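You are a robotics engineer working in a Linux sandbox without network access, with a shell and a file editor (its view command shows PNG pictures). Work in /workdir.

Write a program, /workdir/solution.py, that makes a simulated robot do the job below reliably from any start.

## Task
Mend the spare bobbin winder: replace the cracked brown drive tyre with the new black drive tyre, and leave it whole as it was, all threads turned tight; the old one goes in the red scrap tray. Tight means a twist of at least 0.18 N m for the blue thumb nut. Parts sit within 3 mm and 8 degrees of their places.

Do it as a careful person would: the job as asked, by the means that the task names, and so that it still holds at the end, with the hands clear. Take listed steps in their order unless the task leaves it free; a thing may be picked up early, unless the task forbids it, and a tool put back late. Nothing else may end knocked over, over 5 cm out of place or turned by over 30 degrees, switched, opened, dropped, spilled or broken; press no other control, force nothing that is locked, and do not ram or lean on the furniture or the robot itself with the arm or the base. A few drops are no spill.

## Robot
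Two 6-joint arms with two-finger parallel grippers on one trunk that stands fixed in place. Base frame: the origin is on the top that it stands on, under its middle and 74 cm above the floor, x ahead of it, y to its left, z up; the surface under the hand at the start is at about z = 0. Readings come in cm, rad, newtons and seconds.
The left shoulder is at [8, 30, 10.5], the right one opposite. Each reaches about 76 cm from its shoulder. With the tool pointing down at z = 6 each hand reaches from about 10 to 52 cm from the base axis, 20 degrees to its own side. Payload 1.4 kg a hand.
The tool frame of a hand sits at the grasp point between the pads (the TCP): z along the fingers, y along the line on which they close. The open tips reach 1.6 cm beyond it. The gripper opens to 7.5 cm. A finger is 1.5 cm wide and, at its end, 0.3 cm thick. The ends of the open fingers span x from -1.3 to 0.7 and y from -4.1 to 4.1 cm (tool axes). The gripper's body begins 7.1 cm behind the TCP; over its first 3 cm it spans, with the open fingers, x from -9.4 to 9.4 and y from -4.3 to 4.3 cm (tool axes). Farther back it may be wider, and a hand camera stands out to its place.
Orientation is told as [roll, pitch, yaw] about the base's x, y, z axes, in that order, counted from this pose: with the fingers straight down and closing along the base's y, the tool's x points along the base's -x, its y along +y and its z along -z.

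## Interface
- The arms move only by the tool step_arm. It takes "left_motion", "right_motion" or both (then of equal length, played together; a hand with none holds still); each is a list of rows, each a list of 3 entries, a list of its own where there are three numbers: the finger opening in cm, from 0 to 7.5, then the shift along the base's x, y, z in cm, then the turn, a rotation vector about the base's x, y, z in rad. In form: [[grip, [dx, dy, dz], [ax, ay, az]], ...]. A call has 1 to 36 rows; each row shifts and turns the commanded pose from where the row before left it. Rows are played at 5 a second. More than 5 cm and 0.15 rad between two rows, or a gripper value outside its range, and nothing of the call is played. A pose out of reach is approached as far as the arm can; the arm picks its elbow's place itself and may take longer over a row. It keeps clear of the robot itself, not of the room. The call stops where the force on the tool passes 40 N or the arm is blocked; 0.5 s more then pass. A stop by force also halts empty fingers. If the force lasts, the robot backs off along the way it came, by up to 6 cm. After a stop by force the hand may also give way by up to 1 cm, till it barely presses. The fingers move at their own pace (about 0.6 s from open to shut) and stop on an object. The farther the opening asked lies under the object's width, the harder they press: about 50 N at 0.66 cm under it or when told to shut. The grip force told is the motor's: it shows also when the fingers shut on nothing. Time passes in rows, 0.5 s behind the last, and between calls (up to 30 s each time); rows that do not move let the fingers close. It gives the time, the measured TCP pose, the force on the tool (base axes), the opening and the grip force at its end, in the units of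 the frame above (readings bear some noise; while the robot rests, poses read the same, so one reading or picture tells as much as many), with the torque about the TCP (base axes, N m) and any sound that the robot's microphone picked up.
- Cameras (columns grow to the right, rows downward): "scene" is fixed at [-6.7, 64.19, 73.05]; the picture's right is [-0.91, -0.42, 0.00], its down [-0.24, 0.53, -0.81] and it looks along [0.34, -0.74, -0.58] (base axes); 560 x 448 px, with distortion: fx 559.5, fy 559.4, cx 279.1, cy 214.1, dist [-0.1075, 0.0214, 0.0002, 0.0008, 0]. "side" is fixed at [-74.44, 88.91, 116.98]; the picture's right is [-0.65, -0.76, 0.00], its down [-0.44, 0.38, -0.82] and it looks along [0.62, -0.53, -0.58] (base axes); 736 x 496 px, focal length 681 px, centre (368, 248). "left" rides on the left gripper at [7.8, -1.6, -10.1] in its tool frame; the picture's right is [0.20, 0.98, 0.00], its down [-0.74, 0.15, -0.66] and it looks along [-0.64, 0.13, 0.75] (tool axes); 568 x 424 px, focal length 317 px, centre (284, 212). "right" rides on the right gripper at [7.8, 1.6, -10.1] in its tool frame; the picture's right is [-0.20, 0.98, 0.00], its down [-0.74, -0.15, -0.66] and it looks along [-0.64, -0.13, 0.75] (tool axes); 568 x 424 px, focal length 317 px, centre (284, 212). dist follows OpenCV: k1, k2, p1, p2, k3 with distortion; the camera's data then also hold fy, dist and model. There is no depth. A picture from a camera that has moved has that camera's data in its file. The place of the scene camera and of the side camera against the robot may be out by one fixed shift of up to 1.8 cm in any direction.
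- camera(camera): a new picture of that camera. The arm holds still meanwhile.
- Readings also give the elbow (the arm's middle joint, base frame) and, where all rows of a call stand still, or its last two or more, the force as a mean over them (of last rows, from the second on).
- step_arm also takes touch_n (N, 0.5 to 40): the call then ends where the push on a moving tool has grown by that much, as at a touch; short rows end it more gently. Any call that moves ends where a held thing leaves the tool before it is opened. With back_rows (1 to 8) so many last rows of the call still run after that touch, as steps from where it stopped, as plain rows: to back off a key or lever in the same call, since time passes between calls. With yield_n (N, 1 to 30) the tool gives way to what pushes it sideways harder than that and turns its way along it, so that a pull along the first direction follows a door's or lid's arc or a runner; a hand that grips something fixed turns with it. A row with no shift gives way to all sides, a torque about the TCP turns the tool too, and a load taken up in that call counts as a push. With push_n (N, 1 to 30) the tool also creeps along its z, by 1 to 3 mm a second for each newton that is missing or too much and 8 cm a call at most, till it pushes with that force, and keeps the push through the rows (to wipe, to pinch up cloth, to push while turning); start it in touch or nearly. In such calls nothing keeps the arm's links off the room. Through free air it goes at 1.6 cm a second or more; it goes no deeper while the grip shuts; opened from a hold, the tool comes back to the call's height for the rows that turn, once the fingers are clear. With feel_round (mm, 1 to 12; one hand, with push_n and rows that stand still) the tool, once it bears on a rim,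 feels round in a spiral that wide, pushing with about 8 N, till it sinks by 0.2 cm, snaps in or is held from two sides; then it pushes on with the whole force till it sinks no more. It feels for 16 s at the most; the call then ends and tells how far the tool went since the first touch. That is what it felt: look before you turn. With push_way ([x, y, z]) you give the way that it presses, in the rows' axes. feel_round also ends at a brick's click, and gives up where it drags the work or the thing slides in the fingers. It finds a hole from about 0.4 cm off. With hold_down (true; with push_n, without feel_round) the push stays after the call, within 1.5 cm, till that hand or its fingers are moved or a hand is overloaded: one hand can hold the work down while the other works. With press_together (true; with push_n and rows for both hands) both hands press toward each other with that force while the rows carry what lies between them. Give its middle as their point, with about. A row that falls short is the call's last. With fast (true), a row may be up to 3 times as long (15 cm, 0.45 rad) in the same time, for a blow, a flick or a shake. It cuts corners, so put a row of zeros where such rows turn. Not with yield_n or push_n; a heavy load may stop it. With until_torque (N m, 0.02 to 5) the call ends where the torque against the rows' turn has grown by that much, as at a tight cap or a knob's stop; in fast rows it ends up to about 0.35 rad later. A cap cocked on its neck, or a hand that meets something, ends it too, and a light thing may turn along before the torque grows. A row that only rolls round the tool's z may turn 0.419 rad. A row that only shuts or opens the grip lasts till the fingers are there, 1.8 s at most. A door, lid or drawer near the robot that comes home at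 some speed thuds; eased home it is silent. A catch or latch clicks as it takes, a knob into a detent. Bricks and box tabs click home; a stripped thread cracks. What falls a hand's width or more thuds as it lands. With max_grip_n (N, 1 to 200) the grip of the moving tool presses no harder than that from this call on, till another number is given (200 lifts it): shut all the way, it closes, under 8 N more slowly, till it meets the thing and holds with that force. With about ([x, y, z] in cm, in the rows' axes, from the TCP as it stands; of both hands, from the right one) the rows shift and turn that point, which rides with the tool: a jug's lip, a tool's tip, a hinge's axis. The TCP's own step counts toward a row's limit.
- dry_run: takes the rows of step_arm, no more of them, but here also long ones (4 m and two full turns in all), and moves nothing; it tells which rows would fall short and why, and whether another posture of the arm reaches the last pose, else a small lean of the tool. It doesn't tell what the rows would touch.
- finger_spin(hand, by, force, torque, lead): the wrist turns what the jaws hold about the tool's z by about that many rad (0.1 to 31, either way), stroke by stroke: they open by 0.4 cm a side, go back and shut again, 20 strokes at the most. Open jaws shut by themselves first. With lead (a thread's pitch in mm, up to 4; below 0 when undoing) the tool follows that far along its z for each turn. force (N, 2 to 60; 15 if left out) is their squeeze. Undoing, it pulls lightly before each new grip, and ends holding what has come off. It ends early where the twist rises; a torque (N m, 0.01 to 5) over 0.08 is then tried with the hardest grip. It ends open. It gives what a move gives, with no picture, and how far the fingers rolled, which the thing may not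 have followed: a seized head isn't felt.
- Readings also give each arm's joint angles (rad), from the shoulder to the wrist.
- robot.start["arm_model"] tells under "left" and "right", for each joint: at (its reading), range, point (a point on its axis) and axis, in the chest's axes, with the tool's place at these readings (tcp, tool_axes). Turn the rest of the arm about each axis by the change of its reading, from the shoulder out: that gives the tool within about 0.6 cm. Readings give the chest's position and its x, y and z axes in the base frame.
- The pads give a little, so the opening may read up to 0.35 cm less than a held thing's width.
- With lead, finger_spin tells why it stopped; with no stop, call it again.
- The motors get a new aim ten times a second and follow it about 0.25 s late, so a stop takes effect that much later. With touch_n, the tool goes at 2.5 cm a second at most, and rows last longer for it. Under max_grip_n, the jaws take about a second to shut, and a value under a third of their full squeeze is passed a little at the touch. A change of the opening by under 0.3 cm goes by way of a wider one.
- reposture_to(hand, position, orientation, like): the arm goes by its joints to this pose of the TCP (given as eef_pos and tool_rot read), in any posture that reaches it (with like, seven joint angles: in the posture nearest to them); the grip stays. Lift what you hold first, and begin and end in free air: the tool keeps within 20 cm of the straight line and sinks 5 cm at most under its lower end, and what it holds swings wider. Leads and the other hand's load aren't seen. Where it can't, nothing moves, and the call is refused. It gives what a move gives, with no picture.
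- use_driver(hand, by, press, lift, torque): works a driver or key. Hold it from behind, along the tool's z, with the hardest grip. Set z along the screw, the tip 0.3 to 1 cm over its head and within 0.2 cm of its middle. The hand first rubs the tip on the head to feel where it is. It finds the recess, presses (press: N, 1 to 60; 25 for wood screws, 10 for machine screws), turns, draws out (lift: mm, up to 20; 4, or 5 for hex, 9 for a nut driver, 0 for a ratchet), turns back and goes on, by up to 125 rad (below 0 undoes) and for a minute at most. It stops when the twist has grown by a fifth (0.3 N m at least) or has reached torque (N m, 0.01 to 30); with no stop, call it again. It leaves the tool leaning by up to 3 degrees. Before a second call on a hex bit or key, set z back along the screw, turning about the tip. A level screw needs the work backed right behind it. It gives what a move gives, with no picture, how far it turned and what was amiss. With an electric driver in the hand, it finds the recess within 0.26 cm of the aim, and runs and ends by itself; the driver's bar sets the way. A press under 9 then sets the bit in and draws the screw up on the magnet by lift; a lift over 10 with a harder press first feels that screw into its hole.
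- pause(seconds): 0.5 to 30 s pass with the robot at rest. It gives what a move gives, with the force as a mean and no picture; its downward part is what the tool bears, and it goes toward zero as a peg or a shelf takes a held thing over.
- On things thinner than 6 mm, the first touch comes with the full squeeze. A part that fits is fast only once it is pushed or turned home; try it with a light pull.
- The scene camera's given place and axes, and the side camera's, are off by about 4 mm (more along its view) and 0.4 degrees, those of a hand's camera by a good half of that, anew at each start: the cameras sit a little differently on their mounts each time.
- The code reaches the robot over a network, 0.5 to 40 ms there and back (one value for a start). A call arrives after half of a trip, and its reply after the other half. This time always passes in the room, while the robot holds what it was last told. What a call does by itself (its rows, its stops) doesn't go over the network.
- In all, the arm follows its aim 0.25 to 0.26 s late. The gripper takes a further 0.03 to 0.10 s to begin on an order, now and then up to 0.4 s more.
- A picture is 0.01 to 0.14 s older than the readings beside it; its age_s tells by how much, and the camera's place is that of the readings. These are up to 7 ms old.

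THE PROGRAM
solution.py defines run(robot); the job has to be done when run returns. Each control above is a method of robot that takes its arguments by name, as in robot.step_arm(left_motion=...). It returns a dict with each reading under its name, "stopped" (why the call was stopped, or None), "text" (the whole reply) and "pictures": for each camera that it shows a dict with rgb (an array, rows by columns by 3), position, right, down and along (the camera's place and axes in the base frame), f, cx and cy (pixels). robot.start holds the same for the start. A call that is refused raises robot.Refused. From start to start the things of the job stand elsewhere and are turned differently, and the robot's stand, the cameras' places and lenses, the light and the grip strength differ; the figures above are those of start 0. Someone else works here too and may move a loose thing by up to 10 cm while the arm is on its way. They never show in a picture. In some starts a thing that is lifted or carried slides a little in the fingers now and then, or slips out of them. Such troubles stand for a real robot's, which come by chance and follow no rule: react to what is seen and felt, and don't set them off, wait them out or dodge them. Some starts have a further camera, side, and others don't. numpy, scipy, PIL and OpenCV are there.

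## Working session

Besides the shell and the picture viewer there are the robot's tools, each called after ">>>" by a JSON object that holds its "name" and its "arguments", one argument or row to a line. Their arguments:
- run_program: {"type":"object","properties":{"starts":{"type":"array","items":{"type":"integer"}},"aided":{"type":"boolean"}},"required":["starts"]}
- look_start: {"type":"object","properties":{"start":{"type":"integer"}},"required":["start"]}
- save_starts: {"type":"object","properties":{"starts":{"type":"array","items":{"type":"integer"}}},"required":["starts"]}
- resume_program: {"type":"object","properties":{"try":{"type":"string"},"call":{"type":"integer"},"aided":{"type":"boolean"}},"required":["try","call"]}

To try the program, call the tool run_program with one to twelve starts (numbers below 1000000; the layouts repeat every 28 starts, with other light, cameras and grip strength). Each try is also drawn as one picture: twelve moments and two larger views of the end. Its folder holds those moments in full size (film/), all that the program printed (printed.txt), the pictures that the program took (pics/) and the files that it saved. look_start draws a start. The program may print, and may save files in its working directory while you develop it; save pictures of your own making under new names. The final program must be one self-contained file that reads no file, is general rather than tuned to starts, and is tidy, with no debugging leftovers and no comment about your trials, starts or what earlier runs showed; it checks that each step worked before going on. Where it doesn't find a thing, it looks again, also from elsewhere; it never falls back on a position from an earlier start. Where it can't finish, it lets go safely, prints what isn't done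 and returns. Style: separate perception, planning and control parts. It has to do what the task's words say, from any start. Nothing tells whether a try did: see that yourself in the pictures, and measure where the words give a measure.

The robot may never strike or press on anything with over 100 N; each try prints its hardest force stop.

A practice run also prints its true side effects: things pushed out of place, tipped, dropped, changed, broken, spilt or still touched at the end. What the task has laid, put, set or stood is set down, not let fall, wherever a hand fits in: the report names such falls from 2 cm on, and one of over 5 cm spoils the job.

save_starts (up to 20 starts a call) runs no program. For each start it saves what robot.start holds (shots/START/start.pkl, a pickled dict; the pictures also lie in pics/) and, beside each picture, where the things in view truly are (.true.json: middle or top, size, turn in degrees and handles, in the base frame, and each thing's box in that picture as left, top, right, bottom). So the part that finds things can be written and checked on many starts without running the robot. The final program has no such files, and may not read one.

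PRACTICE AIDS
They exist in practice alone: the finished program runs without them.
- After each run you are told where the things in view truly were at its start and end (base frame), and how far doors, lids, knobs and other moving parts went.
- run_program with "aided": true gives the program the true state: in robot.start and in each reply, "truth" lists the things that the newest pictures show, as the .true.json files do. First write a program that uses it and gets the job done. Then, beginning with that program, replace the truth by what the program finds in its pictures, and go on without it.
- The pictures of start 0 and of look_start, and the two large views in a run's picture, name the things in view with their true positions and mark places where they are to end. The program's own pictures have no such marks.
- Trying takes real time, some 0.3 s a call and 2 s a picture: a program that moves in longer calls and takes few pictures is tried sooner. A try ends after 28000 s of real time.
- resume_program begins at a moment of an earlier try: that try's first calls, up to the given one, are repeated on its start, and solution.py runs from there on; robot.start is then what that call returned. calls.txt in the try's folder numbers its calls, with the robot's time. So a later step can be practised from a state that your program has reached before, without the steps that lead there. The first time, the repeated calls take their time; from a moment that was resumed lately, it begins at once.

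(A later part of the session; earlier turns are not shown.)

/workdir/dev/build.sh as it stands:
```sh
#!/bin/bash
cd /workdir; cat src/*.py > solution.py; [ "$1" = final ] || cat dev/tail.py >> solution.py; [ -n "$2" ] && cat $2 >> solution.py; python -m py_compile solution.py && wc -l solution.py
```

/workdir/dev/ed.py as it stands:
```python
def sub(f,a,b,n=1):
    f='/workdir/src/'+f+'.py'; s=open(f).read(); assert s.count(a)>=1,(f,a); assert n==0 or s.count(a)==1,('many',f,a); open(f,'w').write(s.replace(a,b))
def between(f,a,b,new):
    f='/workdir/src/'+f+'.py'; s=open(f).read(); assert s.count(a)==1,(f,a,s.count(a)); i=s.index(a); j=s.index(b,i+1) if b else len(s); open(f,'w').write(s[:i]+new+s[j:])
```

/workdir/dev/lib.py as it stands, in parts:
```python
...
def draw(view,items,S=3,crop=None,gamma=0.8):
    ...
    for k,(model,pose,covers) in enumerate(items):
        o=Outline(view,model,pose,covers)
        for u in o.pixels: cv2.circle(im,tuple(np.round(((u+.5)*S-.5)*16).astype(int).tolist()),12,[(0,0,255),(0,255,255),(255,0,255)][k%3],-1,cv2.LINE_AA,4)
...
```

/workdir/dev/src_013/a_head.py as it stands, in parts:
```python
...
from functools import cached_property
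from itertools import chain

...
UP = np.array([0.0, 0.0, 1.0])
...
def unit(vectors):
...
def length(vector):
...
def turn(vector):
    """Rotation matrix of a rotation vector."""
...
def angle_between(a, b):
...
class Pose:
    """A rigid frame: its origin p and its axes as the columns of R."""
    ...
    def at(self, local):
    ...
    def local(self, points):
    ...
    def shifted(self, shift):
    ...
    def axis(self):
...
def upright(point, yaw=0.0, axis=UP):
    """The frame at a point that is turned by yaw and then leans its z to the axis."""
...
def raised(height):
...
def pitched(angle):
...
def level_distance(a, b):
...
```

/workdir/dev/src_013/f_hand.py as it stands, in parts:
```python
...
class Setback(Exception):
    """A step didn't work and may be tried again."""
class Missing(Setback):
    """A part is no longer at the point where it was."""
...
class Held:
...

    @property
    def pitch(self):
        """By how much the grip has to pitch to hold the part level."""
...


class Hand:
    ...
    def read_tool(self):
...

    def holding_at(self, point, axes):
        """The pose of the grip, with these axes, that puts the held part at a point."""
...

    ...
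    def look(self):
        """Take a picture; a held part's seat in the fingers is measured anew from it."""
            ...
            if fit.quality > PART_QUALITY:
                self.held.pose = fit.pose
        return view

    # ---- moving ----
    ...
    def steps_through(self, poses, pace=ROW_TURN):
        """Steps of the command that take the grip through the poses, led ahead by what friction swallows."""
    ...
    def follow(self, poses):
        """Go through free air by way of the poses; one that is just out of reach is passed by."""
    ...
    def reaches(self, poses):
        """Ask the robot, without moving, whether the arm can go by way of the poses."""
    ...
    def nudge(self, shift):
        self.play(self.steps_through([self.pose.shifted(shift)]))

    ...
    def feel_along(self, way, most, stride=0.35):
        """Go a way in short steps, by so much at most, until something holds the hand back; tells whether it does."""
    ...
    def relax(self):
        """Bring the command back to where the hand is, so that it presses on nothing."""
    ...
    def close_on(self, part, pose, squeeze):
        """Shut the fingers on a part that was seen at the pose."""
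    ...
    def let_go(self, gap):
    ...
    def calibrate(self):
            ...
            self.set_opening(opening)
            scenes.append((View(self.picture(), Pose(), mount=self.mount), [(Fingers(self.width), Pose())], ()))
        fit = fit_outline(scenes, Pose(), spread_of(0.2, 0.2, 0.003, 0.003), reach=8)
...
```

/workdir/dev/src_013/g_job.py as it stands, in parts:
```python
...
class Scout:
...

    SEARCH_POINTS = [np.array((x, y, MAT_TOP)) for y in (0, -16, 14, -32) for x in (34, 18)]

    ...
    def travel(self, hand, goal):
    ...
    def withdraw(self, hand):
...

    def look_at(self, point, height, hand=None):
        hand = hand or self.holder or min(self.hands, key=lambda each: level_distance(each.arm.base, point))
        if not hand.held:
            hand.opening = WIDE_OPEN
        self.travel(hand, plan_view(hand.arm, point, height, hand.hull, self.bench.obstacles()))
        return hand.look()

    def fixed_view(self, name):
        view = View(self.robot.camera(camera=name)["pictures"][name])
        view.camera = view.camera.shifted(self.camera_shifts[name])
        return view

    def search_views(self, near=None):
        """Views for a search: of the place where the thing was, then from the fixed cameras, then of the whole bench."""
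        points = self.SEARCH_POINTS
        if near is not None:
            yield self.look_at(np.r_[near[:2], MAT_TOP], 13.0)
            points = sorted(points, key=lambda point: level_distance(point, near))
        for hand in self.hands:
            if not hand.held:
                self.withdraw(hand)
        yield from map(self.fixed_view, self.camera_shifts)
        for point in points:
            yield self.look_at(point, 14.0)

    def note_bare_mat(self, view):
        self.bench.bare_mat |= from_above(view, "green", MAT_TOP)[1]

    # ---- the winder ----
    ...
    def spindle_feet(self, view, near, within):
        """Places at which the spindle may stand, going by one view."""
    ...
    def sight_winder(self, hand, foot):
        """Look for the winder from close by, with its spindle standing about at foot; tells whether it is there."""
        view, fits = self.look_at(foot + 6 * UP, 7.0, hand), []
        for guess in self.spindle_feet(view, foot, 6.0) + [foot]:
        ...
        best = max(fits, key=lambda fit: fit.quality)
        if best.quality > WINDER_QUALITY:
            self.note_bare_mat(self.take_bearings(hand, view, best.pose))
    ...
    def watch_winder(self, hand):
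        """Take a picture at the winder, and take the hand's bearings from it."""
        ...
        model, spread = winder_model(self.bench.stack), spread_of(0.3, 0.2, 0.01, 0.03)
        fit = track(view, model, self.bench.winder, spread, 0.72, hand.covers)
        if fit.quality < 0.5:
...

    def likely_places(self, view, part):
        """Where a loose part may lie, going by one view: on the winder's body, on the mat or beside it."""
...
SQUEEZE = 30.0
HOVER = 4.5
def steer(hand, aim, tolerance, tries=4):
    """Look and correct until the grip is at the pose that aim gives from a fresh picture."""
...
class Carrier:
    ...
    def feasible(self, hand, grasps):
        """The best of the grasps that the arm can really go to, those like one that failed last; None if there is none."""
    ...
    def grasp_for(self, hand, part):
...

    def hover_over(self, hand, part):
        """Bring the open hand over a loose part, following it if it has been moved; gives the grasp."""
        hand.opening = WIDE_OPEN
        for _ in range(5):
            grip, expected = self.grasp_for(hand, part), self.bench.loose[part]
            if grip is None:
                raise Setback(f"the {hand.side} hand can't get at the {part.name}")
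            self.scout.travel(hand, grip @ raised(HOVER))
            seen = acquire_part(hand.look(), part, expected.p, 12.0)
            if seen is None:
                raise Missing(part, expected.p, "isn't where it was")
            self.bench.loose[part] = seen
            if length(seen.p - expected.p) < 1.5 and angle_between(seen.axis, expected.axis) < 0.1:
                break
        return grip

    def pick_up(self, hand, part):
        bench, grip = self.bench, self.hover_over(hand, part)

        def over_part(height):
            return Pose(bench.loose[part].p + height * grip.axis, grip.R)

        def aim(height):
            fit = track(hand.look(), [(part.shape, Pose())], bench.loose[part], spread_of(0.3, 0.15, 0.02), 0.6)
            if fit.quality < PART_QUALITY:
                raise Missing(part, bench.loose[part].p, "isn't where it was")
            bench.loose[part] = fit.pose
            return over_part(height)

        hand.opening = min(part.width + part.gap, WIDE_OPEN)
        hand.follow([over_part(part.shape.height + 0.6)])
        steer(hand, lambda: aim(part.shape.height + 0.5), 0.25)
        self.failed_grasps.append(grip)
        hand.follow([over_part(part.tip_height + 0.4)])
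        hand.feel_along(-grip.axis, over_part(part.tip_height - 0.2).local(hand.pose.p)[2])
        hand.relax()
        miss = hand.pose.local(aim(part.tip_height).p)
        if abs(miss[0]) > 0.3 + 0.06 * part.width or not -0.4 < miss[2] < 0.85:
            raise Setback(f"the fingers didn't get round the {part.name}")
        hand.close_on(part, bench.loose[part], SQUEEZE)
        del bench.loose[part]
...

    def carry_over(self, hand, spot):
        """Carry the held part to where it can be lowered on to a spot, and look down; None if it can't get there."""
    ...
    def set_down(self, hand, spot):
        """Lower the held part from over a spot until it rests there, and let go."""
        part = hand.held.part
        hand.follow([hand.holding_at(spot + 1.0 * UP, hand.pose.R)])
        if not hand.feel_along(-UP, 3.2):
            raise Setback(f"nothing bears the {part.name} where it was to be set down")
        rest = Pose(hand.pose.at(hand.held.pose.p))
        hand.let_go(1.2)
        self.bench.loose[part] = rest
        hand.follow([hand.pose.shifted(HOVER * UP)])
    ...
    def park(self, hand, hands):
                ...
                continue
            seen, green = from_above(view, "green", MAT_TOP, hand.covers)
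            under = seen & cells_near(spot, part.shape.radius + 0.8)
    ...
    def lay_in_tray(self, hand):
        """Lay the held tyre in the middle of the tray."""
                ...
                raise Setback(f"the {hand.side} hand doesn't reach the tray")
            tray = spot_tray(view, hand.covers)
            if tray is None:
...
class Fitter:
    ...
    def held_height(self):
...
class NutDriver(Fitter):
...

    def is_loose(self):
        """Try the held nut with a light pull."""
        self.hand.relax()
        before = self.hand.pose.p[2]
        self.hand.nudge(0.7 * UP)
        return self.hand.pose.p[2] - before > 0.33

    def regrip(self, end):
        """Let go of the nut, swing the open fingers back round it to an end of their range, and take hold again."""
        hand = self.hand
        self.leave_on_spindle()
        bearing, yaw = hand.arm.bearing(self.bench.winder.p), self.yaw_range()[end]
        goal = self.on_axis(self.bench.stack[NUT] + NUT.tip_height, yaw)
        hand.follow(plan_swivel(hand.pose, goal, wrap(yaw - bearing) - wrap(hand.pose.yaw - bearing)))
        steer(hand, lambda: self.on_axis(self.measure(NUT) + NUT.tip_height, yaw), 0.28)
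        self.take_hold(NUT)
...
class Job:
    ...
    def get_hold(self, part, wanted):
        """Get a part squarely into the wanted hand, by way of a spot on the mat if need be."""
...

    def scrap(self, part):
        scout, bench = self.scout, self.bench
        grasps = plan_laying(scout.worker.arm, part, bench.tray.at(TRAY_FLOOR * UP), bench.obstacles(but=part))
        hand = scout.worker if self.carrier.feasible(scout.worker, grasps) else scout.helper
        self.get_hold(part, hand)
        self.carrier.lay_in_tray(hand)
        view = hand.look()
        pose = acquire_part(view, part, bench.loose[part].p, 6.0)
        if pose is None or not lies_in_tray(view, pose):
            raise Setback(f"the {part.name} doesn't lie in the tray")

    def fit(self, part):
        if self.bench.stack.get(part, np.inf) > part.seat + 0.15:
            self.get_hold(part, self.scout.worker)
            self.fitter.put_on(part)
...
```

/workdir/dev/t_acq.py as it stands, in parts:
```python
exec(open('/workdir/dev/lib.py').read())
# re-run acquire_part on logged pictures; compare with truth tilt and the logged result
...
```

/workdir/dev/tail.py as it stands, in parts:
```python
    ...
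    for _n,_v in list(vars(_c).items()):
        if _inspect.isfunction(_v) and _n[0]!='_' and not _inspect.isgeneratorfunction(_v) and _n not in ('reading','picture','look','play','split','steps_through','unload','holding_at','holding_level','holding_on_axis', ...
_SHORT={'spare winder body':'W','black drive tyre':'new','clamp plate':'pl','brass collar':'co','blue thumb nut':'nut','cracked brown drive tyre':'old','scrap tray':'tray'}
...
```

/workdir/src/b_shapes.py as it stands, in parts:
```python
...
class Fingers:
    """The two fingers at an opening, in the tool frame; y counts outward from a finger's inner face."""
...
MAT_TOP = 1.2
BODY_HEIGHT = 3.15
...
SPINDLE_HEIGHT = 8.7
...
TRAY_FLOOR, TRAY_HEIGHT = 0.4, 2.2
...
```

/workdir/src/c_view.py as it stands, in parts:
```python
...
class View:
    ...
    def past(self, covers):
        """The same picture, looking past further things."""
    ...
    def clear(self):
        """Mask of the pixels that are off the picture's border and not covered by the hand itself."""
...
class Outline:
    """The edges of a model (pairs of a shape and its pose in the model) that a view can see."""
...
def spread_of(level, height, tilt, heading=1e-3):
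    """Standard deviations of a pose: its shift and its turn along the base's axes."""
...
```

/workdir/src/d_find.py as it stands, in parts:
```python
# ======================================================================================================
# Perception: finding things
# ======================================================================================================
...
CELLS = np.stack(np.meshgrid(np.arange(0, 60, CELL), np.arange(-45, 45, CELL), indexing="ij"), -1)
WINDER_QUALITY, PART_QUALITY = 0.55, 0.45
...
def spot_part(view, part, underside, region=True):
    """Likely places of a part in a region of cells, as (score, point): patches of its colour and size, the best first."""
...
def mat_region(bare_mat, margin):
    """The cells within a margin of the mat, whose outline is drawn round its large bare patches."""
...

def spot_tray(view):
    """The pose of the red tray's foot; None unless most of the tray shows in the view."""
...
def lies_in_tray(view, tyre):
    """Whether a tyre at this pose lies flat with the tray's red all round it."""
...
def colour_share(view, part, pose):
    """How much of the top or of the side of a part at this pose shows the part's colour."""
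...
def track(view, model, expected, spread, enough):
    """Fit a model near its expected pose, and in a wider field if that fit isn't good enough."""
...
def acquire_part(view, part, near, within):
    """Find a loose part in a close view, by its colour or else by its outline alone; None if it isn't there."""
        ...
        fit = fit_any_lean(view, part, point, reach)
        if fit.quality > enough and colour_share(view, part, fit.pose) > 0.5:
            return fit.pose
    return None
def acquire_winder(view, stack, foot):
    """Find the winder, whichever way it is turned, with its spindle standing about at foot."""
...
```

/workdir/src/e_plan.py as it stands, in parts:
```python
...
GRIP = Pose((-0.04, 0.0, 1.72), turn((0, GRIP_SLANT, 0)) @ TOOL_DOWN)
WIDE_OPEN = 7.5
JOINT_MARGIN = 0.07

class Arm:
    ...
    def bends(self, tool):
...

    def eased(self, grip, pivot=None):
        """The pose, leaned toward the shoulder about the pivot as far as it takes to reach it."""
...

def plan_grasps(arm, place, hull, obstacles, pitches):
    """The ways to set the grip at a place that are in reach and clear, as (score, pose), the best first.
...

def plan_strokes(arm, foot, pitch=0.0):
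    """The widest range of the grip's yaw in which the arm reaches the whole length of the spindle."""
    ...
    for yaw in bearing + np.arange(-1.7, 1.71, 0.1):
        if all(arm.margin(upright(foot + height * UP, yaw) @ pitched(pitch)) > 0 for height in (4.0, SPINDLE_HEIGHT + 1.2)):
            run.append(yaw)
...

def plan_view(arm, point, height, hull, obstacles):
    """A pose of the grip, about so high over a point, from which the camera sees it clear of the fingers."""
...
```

```bash
cd /workdir && python - <<'E'
exec(open('dev/ed.py').read())
# ---- find
sub('d_find','''        if fit.quality > enough and colour_share(view, part, fit.pose) > 0.5:
''','''        if fit.quality > enough and fit.samples > 35 * part.shape.radius and colour_share(view, part, fit.pose) > 0.5:
''')
# ---- plan
sub('e_plan','''    def eased(self, grip, pivot=None):''','''    def overhang(self, grip):
        """How far the elbow swings out sideways past the shoulder's mount, into room that isn't known to be free."""
        bearing, shoulder = self.bends(self.read_tool(grip))[:2]
        out = level_distance(self.points[1], self.base) + self.links[0] * np.sin(shoulder)
        return max(out * np.sin(bearing * self.axes[0, 2]) * np.sign(self.base[1]) - 5.5, 0.0)

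    def eased(self, grip, pivot=None):''')
between('e_plan','def plan_grasps(','def plan_strokes(','''def plan_grasps(arm, part, pose, obstacles, pitches):
    """The ways to grip a part at a pose that are in reach and clear, as (score, pose of the grip), the best first.

    pitches: angles about the line on which the fingers close; the first is the one wished for.
    """
    grasps, middle, hull = [], pose.at(part.middle), hand_hull(part.width + part.gap)
    bulk, outward = np.linalg.norm(hull, axis=1) > 7, 1.5 * unit(middle - arm.base)
    for pitch, twist in product(pitches, np.linspace(-1.8, 1.8, 25)):
        grip = upright(middle, arm.bearing(middle) + twist, pose.axis) @ pitched(pitch) @ Pose(part.tip_height * UP - part.middle)
        if arm.margin(grip) < 0:
            continue
        margin = min(arm.margin(grip.shifted(shift)) for shift in (-outward, outward, outward + 5 * UP))
        points = grip.at(hull)
        clearance = min(room(points, obstacles), room(points, ROBOT_ITSELF) - 1.0, points[bulk, 2].min() - MAT_TOP - 1.0)
        if margin > 0 and clearance > 0.15:
            awkward = 0.3 * abs(twist) + 8 * abs(grip.R[2, 1]) + 10 * abs(pitch - pitches[0]) + 2 * arm.overhang(grip)
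            blind = room(grip.at(SIGHT_LINE), obstacles) < 0
            grasps.append((min(clearance, 2.5) + 6 * min(margin, 0.2) - awkward - 3 * blind, grip))
    return sorted(grasps, key=lambda grasp: -grasp[0])


def plan_picking(bench, arm, part):
    """The grasps of a loose part; the hand pitches against the part only where it can't get at it squarely."""
    pose = bench.loose[part]
    if angle_between(pose.axis, UP) < 0.12:
        pose = Pose(pose.p)
    obstacles = [thing for thing in bench.obstacles(but=part) if thing.top > pose.p[2] + 0.9]
    on_edge = pose.axis[2] < 0.5
    return plan_grasps(arm, part, pose, obstacles, (1.3, -1.3, 1.0, -1.0) if on_edge else (0, 0.2, -0.2, 0.4, -0.4, 0.6, 0.8))


def plan_laying(arm, part, spot, obstacles, pitch=0.0):
    """The grasps with which a part, held at a pitch, is laid on a spot; where the reach is short it may lean."""
    return plan_grasps(arm, part, Pose(spot), obstacles, [*np.linspace(pitch, 0, int(abs(pitch) / 0.1) + 1), -0.2])


''')
sub('e_plan','''pitched(pitch)) > 0 for height''','''pitched(pitch)) > 0.04 for height''')
sub('e_plan','''WIDE_OPEN = 7.5
''','''SIGHT_LINE = np.outer(np.linspace(0.1, 0.8, 8), GRIP.local((7.8, 0.0, -10.0)))
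WIDE_OPEN = 7.5
''')
sub('a_head','import chain','import chain, product')
between('e_plan','def plan_view(',None,'''def plan_views(arm, point, height, hull, obstacles):
    """Poses of the grip, about so high over a point, from which the camera sees it past the fingers, as (score, pose)."""
    views, bearing = [], arm.bearing(point)
    for twist, beyond in product(np.linspace(-1.6, 1.6, 9), (0.0, 3.0)):
        ahead = turn((bearing + twist) * UP)[:, 0]
        grip = arm.eased(upright(point + height * UP + (beyond + 3.8 - 0.6 * height) * ahead, bearing + twist), point)
        grip = arm.eased(grip.shifted(lift_needed(grip.at(hull), obstacles) * UP))
        if arm.margin(grip) > -JOINT_MARGIN / 2:
            awkward = (0.5 * abs(twist) + 0.4 * beyond + 4 * angle_between(grip.axis, UP) + 2 * arm.overhang(grip)
                       + 0.3 * abs(grip.p[2] - point[2] - height) + 0.1 * level_distance(arm.base, point))
            views.append((min(room(grip.at(hull), ROBOT_ITSELF), 4.0) - awkward, grip))
    return views


''')
# ---- hand
between('f_hand','''    @property
    def covers(self):''','    def holding_at','')
sub('f_hand','''                self.held.pose = fit.pose
        return view''','''                self.held.pose = fit.pose
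            view = view.past([(self.held.part.shape, self.pose @ self.held.pose)])
        return view''')
sub('f_hand','''self.steps_through([self.pose.shifted(shift)])''','''self.steps_through([self.arm.eased(self.pose.shifted(shift))])''')
sub('f_hand','''[(Fingers(self.width), Pose())], ()))''','''[(Fingers(self.width), Pose())]))''')
# ---- job
sub('g_job','for y in (0, -16, 14, -32)','for y in (0, -14, 14, -27)')
between('g_job','    def look_at(','    def fixed_view','''    def look_at(self, point, height, hand=None):
        """Take a picture from about so high over a point, with the hand that is best placed; None if none gets there."""
        options = []
        for hand in [hand or self.holder] if hand or self.holder else self.hands:
            if not hand.held:
                hand.opening = WIDE_OPEN
            options += [(*view, hand) for view in plan_views(hand.arm, point, height, hand.hull, self.bench.obstacles())]
        for _, grip, hand in sorted(options, key=lambda option: -option[0]):
            route = self.route(hand, grip)
            if hand.reaches(route):
                hand.follow(route)
                return hand.look()
        return None

''')
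between('g_job','    def search_views(','    def note_bare_mat','''    def search_views(self, near=None):
        """Views for a search: of the place where the thing was, then from the fixed cameras, then of the whole bench."""
        def from_over(points):
            return filter(None, (self.look_at(np.r_[point[:2], MAT_TOP], 13.5) for point in points))

        points = self.SEARCH_POINTS
        if near is not None:
            yield from from_over([near])
            points = sorted(points, key=lambda point: level_distance(point, near))
        for hand in self.hands:
            if not hand.held:
                self.withdraw(hand)
        yield from map(self.fixed_view, self.camera_shifts)
        yield from from_over(points)

''')
sub('g_job','''[np.array((x, y, MAT_TOP)) for y in''','''[(x, y) for y in''')
between('g_job','''        view, fits = self.look_at(foot''','''        if best.quality > WINDER''','''        view = self.look_at(foot + 6 * UP, 7.0, hand)
        if view is None:
            return False
        fits = [acquire_winder(view, self.bench.stack, guess) for guess in self.spindle_feet(view, foot, 6.0) + [foot]]
        best = max(fits, key=lambda fit: fit.quality)
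''')
sub('g_job','spread, 0.72, hand.covers)','spread, 0.72)')
between('g_job','    def likely_places(','''# ======================================================================================================
# Control: handling''','''    def spot_loose(self, view, part):
        """Where a loose part may lie, going by one view, as (score, point): on the winder's body, on the mat or beside it."""
        view, region = view.past(self.bench.covers), mat_region(self.bench.bare_mat, 6.0)
        for thing in ROBOT_ITSELF:
            region &= thing.distance(CELLS) > 1
        spots = spot_part(view, part, MAT_TOP + BODY_HEIGHT, self.bench.body.distance(CELLS) < 0)
        return sorted(spots + spot_part(view, part, MAT_TOP, region), key=lambda spot: -spot[0])

    def likely_places(self, part):
        """Search the bench for a loose part; gives likely places as they show, and the doubtful ones last."""
        doubtful = []
        for view in self.search_views(self.bench.missed.get(part)):
            spots = self.spot_loose(view, part)
            yield from (point for score, point in spots if score > 0.7)
            doubtful += spots
        yield from (point for score, point in sorted(doubtful, key=lambda spot: -spot[0]) if score > 0.4)

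    def find_part(self, part):
        """Look at each place where a loose part may lie from close by; gives the view that shows it."""
        tried = []
        for point in self.likely_places(part):
            if all(length(point - other) > 2.5 for other in tried):
                tried.append(point)
                view = self.look_at(point, 9.0)
                pose = view and acquire_part(view.past(self.bench.covers), part, point, 5.0)
                if pose is not None:
                    self.bench.loose[part] = pose
                    return view
        raise Setback(f"the {part.name} can't be found")


''')
between('g_job','    def hover_over(','    def carry_over(','''    def hover_over(self, hand, part):
        """Bring the open hand over a loose part, following it if it has been moved; gives the grasp."""
        hand.opening = WIDE_OPEN
        for _ in range(5):
            grip, expected = self.grasp_for(hand, part), self.bench.loose[part]
            if grip is None:
                raise Setback(f"the {hand.side} hand can't get at the {part.name}")
            self.scout.travel(hand, grip @ raised(HOVER))
            seen = acquire_part(hand.look().past(self.bench.covers), part, expected.p, 12.0)
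            if seen is None:
                self.failed_grasps.append(grip)
                raise Missing(part, expected.p, "isn't where it was")
            self.bench.loose[part] = seen
            if length(seen.at(part.middle) - expected.at(part.middle)) < 1.5 and length(np.cross(seen.axis, expected.axis)) < 0.1:
                break
        return grip

    def pick_up(self, hand, part):
        bench, grip = self.bench, self.hover_over(hand, part)

        def over_part(height):
            return Pose(bench.loose[part].at(part.middle), grip.R) @ Pose(height * UP - part.middle)

        def aim(height):
            fit = track(hand.look().past(bench.covers), part.model, bench.loose[part], spread_of(0.3, 0.15, 0.02), 0.6)
            if fit.quality > PART_QUALITY:
                bench.loose[part] = fit.pose
            elif fit.samples:
                raise Missing(part, bench.loose[part].p, "isn't where it was")
            return over_part(height)

        self.failed_grasps.append(grip)
        top = part.shape.height + part.dip(bench.loose[part].axis, grip.axis)
        hand.opening = min(part.width + part.gap, WIDE_OPEN)
        hand.follow([over_part(top + 0.6)])
        steer(hand, lambda: aim(top + 0.5), 0.25)
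        hand.follow([over_part(part.tip_height + 0.4)])
        hand.feel_along(-grip.axis, over_part(part.tip_height - 0.2).local(hand.pose.p)[2])
        hand.relax()
        miss = hand.pose.local(aim(part.tip_height).p)
        if abs(miss[0]) > 0.3 + 0.06 * part.width or not -0.4 < miss[2] < 0.85:
            raise Setback(f"the fingers didn't get round the {part.name}")
        hand.close_on(part, bench.loose[part], SQUEEZE)
        del bench.loose[part]
        hand.follow([hand.pose.shifted(2.0 * UP)])
        hand.look()
        self.failed_grasps.clear()

''')
between('g_job','''        part = hand.held.part
        hand.follow([hand.holding_at(spot + 1.0''','''        hand.let_go(1.2)
        self.bench.loose''','''        part = hand.held.part
        dip = part.dip((hand.pose @ hand.held.pose).axis)
        hand.follow([hand.holding_at(spot + (1.0 + dip) * UP, hand.pose.R)])
        if not hand.feel_along(-UP, 3.2):
            raise Setback(f"nothing bears the {part.name} where it was to be set down")
        rest = Pose(hand.pose.at(hand.held.pose.p) - dip * UP)
''')
sub('g_job','MAT_TOP, hand.covers)','MAT_TOP)')
sub('g_job','spot_tray(view, hand.covers)','spot_tray(view)')
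E
grep -n "covers" src/g_job.py src/f_hand.py; grep -n "pose.axis\b" src/d_find.py
```

```text
src/g_job.py:157:        view, region = view.past(self.bench.covers), mat_region(self.bench.bare_mat, 6.0)
src/g_job.py:179:                pose = view and acquire_part(view.past(self.bench.covers), part, point, 5.0)
src/g_job.py:232:            seen = acquire_part(hand.look().past(self.bench.covers), part, expected.p, 12.0)
src/g_job.py:248:            fit = track(hand.look().past(bench.covers), part.model, bench.loose[part], spread_of(0.3, 0.15, 0.02), 0.6)
```

```bash
cd /workdir && python - <<'E'
exec(open('dev/ed.py').read())
sub('e_plan','''    obstacles = [thing for thing in bench.obstacles(but=part) if thing.top > pose.p[2] + 0.9]
    on_edge = pose.axis[2] < 0.5
''','''    ground, on_edge = pose.p[2] - part.dip(pose.axis), pose.axis[2] < 0.5
    obstacles = [thing for thing in bench.obstacles(but=part) if thing.top > ground + 0.9]
''')
between('g_job','    def is_loose(','    def regrip(','''    def is_loose(self):
        """Try the held nut with a light pull; if it gives, look whether it has really left the spindle."""
        hand, before = self.hand, self.hand.pose
        hand.relax()
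        hand.nudge(0.7 * UP)
        if hand.pose.p[2] - before.p[2] > 0.17:
            hand.nudge(0.4 * UP)
            rise = hand.pose.p - before.p
            self.scout.watch_winder(hand)
            if self.held_height() > SPINDLE_HEIGHT + 0.25:
                return True
            hand.nudge(-rise)
        return False

''')
between('g_job','    def scrap(','    def fit(','''    def scrap(self, part):
        scout, bench = self.scout, self.bench
        if not scout.holder and part not in bench.stack and lies_in_tray(scout.find_part(part), bench.loose[part]):
            return
        grasps = plan_laying(scout.worker.arm, part, bench.tray.at(TRAY_FLOOR * UP), bench.obstacles(but=part))
        hand = scout.worker if self.carrier.feasible(scout.worker, grasps) else scout.helper
        self.get_hold(part, hand)
        self.carrier.lay_in_tray(hand)
        view = hand.look()
        pose = acquire_part(view, part, bench.loose[part].p, 6.0)
        if pose is None or not lies_in_tray(view, pose):
            raise Missing(part, bench.loose[part].p, "doesn't lie in the tray")

''')
s=open('dev/lib.py').read()
s=s.replace("o=Outline(view,model,pose,covers)","o=Outline(view,model,pose)")
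open('dev/lib.py','w').write(s)
s=open('dev/tail.py').read()
s=s.replace("'likely_places',","'likely_places','spot_loose',")
open('dev/tail.py','w').write(s)
E
dev/build.sh; timeout 560 python dev/t_acq.py all '012*' 2>&1 | cut -c1-220 | tail -30
```

```text
2013 solution.py
012 101 29 new true [11.3, 2.0, 1.3] 15 old [11.   1.1  0.8] new (array([10.9,  1.1,  1.3]), 14, array([-0.3,  0. ,  1. ])) [(0.89, 256)] 0.2s
012 101 204 new true [11.3, 2.0, 1.3] 15 old [10.9  2.3  0.5] new (array([10.7,  2.3,  1.1]), 13, array([-0.2, -0. ,  1. ])) [(0.83, 240)] 0.1s
012 110 29 new true [16.2, 8.5, 1.7] 25 old [16.7 10.1  1.2] new (array([16.4, 10.1,  1.8]), 25, array([-0.4, -0. ,  0.9])) [(0.89, 256)] 1.3s
012 110 232 new true [16.1, 8.5, 1.7] 25 old [17.6 10.7  1.1] new (array([17.4, 10.6,  1.6]), 26, array([-0.4, -0.1,  0.9])) [(0.77, 256)] 1.0s
012 94 29 new true [21.7, 9.8, 1.8] 0 old [22.6 11.7  1.4] new (array([22.6, 11.7,  2. ]), 0, array([-0., -0.,  1.])) [(0.89, 257)] 0.3s
012 94 263 new true [21.7, 9.8, 1.8] 0 old [22.7 11.8  1.1] new (array([22.7, 11.7,  1.7]), 0, array([ 0., -0.,  1.])) [(0.89, 256)] 0.2s
012 94 385 co true [25.3, -1.2, 1.8] 0 old [26.5  0.7  1. ] new (array([26.5,  0.7,  1.5]), 1, array([-0.,  0.,  1.])) [(0.92, 111)] 0.2s
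012 96 29 new true [19.1, -13.3, 1.8] 0 old [ 18.6 -10.7   2.2] new (array([ 18.6, -10.7,   2.8]), 5, array([-0. , -0.1,  1. ])) [(0.86, 257)] 0.2s
82
```

```bash
cd /workdir && timeout 570 python dev/t_plan.py 2>&1 | cut -c1-200
```

```text
0 [0.96] [0.86, 0.59, 0.5] R tray 2.3 | 1.5/1.9 3.4 3.5 3.7 2.6/2.5 18
1 [0.98, 0.6, 0.54] [0.93, 0.45, 0.31] L tray -0.0 | 2.5/2.5 3.7 2.7 3.0 2.8/2.8 16
2 [0.98] [0.84, 0.56] L tray 0.2 | 3.1/3.5 2.9 3.4 1.9 3.4/3.4 16
3 [0.98, 0.68] [0.92, 0.51, 0.34] L tray  -  | 3.0/3.5 2.9 3.1 2.5 3.5/3.4 17
4 [0.98, 0.41] [0.87, 0.6] L tray -0.1 | 1.1/3.2 2.7 2.7 1.4 3.6/3.7 17
5 [0.99, 0.62] [0.96, 0.54, 0.47] L tray -0.0 | 3.5/3.7 3.1 3.1 3.7 3.7/3.7 15
6 [0.96] [0.92, 0.61, 0.41] R tray 2.3 | 3.7/3.7 3.6 3.5 3.7 3.4/3.4 16
7 [0.98] [0.91, 0.45] L tray  -  | 3.5/3.7 3.0 3.6 3.5 2.6/2.7 15
8 [0.96, 0.54, 0.31] [0.87, 0.51, 0.39] L tray -0.0 | 3.7/3.5 3.5 3.5 3.7 3.7/3.7 16
9 [1.0] [0.94, 0.42, 0.36] R tray 2.3 | 3.6/3.3 3.3 2.8 3.7 3.1/3.2 16
10 [0.99] [0.96, 0.43, 0.4] L tray 0.1 | 3.5/2.9 2.3 2.7 2.2 2.3/1.9 39
11 [1.0] [0.96, 0.52, 0.37] L tray  -  | 3.6/3.0 3.1 3.2 2.8 3.7/3.7 16
12 [0.95] [0.9, 0.66, 0.38] L tray  -  | 3.6/3.5 2.3 2.7 3.2 2.3/2.5 15
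13 [0.96] [0.9] L tray 0.1 | 2.0/2.3 2.9 2.8 2.8 2.4/2.2 14
14 [0.97, 0.6] [0.87, 0.58, 0.57] L tray  -  | -2.2/-2.9 2.5 2.4 1.7 3.7/3.7 16
15 [0.98, 0.68] [0.86, 0.45, 0.31] R tray 2.3 | 0.4/0.5 3.1 3.4 3.4 3.7/3.7 16
16 [0.95] [0.94, 0.5] L tray 2.3 | 1.5/3.2 1.9 1.9 2.6 2.5/3.2 18
17 [0.99, 0.57] [0.95, 0.49, 0.46] L tray  -  | -3.2/-3.8 2.7 3.6 2.9 3.7/3.7 16
18 [0.98] [0.84, 0.41, 0.36] L tray  -  | 2.2/3.7 3.6 2.8 3.7 3.2/3.0 17
19 [0.95] [0.88, 0.67, 0.49] L tray  -  | 2.4/3.0 3.1 2.6 2.9 2.6/2.6 16
20 [0.94] [0.66, 0.47, 0.41] L tray 2.1 | 1.5/2.8 3.7 3.5 2.7 3.7/3.5 16
21 [0.95, 0.51] [0.9, 0.56, 0.41] L tray  -  | 3.0/2.8 3.4 2.9 3.1 3.4/3.7 11
22 [0.98] [0.94, 0.5, 0.44] L tray  -  | 3.3/3.4 3.0 3.1 2.8 3.6/3.4 10
23 [0.94] [0.96, 0.66, 0.47] L tray 2.3 | 3.2/2.9 1.8 3.3 2.9 2.0/2.1 17
24 [0.94] [0.89, 0.31] L tray -0.3 | 3.5/3.1 3.2 2.8 3.7 3.2/3.4 11
25 [0.9] [0.85, 0.64, 0.57] L tray -0.4 | 2.2/2.2 1.6 1.3 1.6 1.6/1.6 24
26 [0.96] [0.91, 0.62, 0.38] L tray  -  | 1.3/1.3 2.7 2.7 3.2 3.1/3.6 11
27 [0.99, 0.63] [0.88] L tray 0.6 | -0.2/0.7 3.4 2.8 3.2 2.6/2.8 14
```

```bash
cd /workdir && cat dev/x_noside.py && dev/build.sh dev dev/x_noside.py
```

```text
_run2=run
def run(robot):
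    robot.start['pictures'].pop('side',None)
    _run2(robot)
2019 solution.py
```

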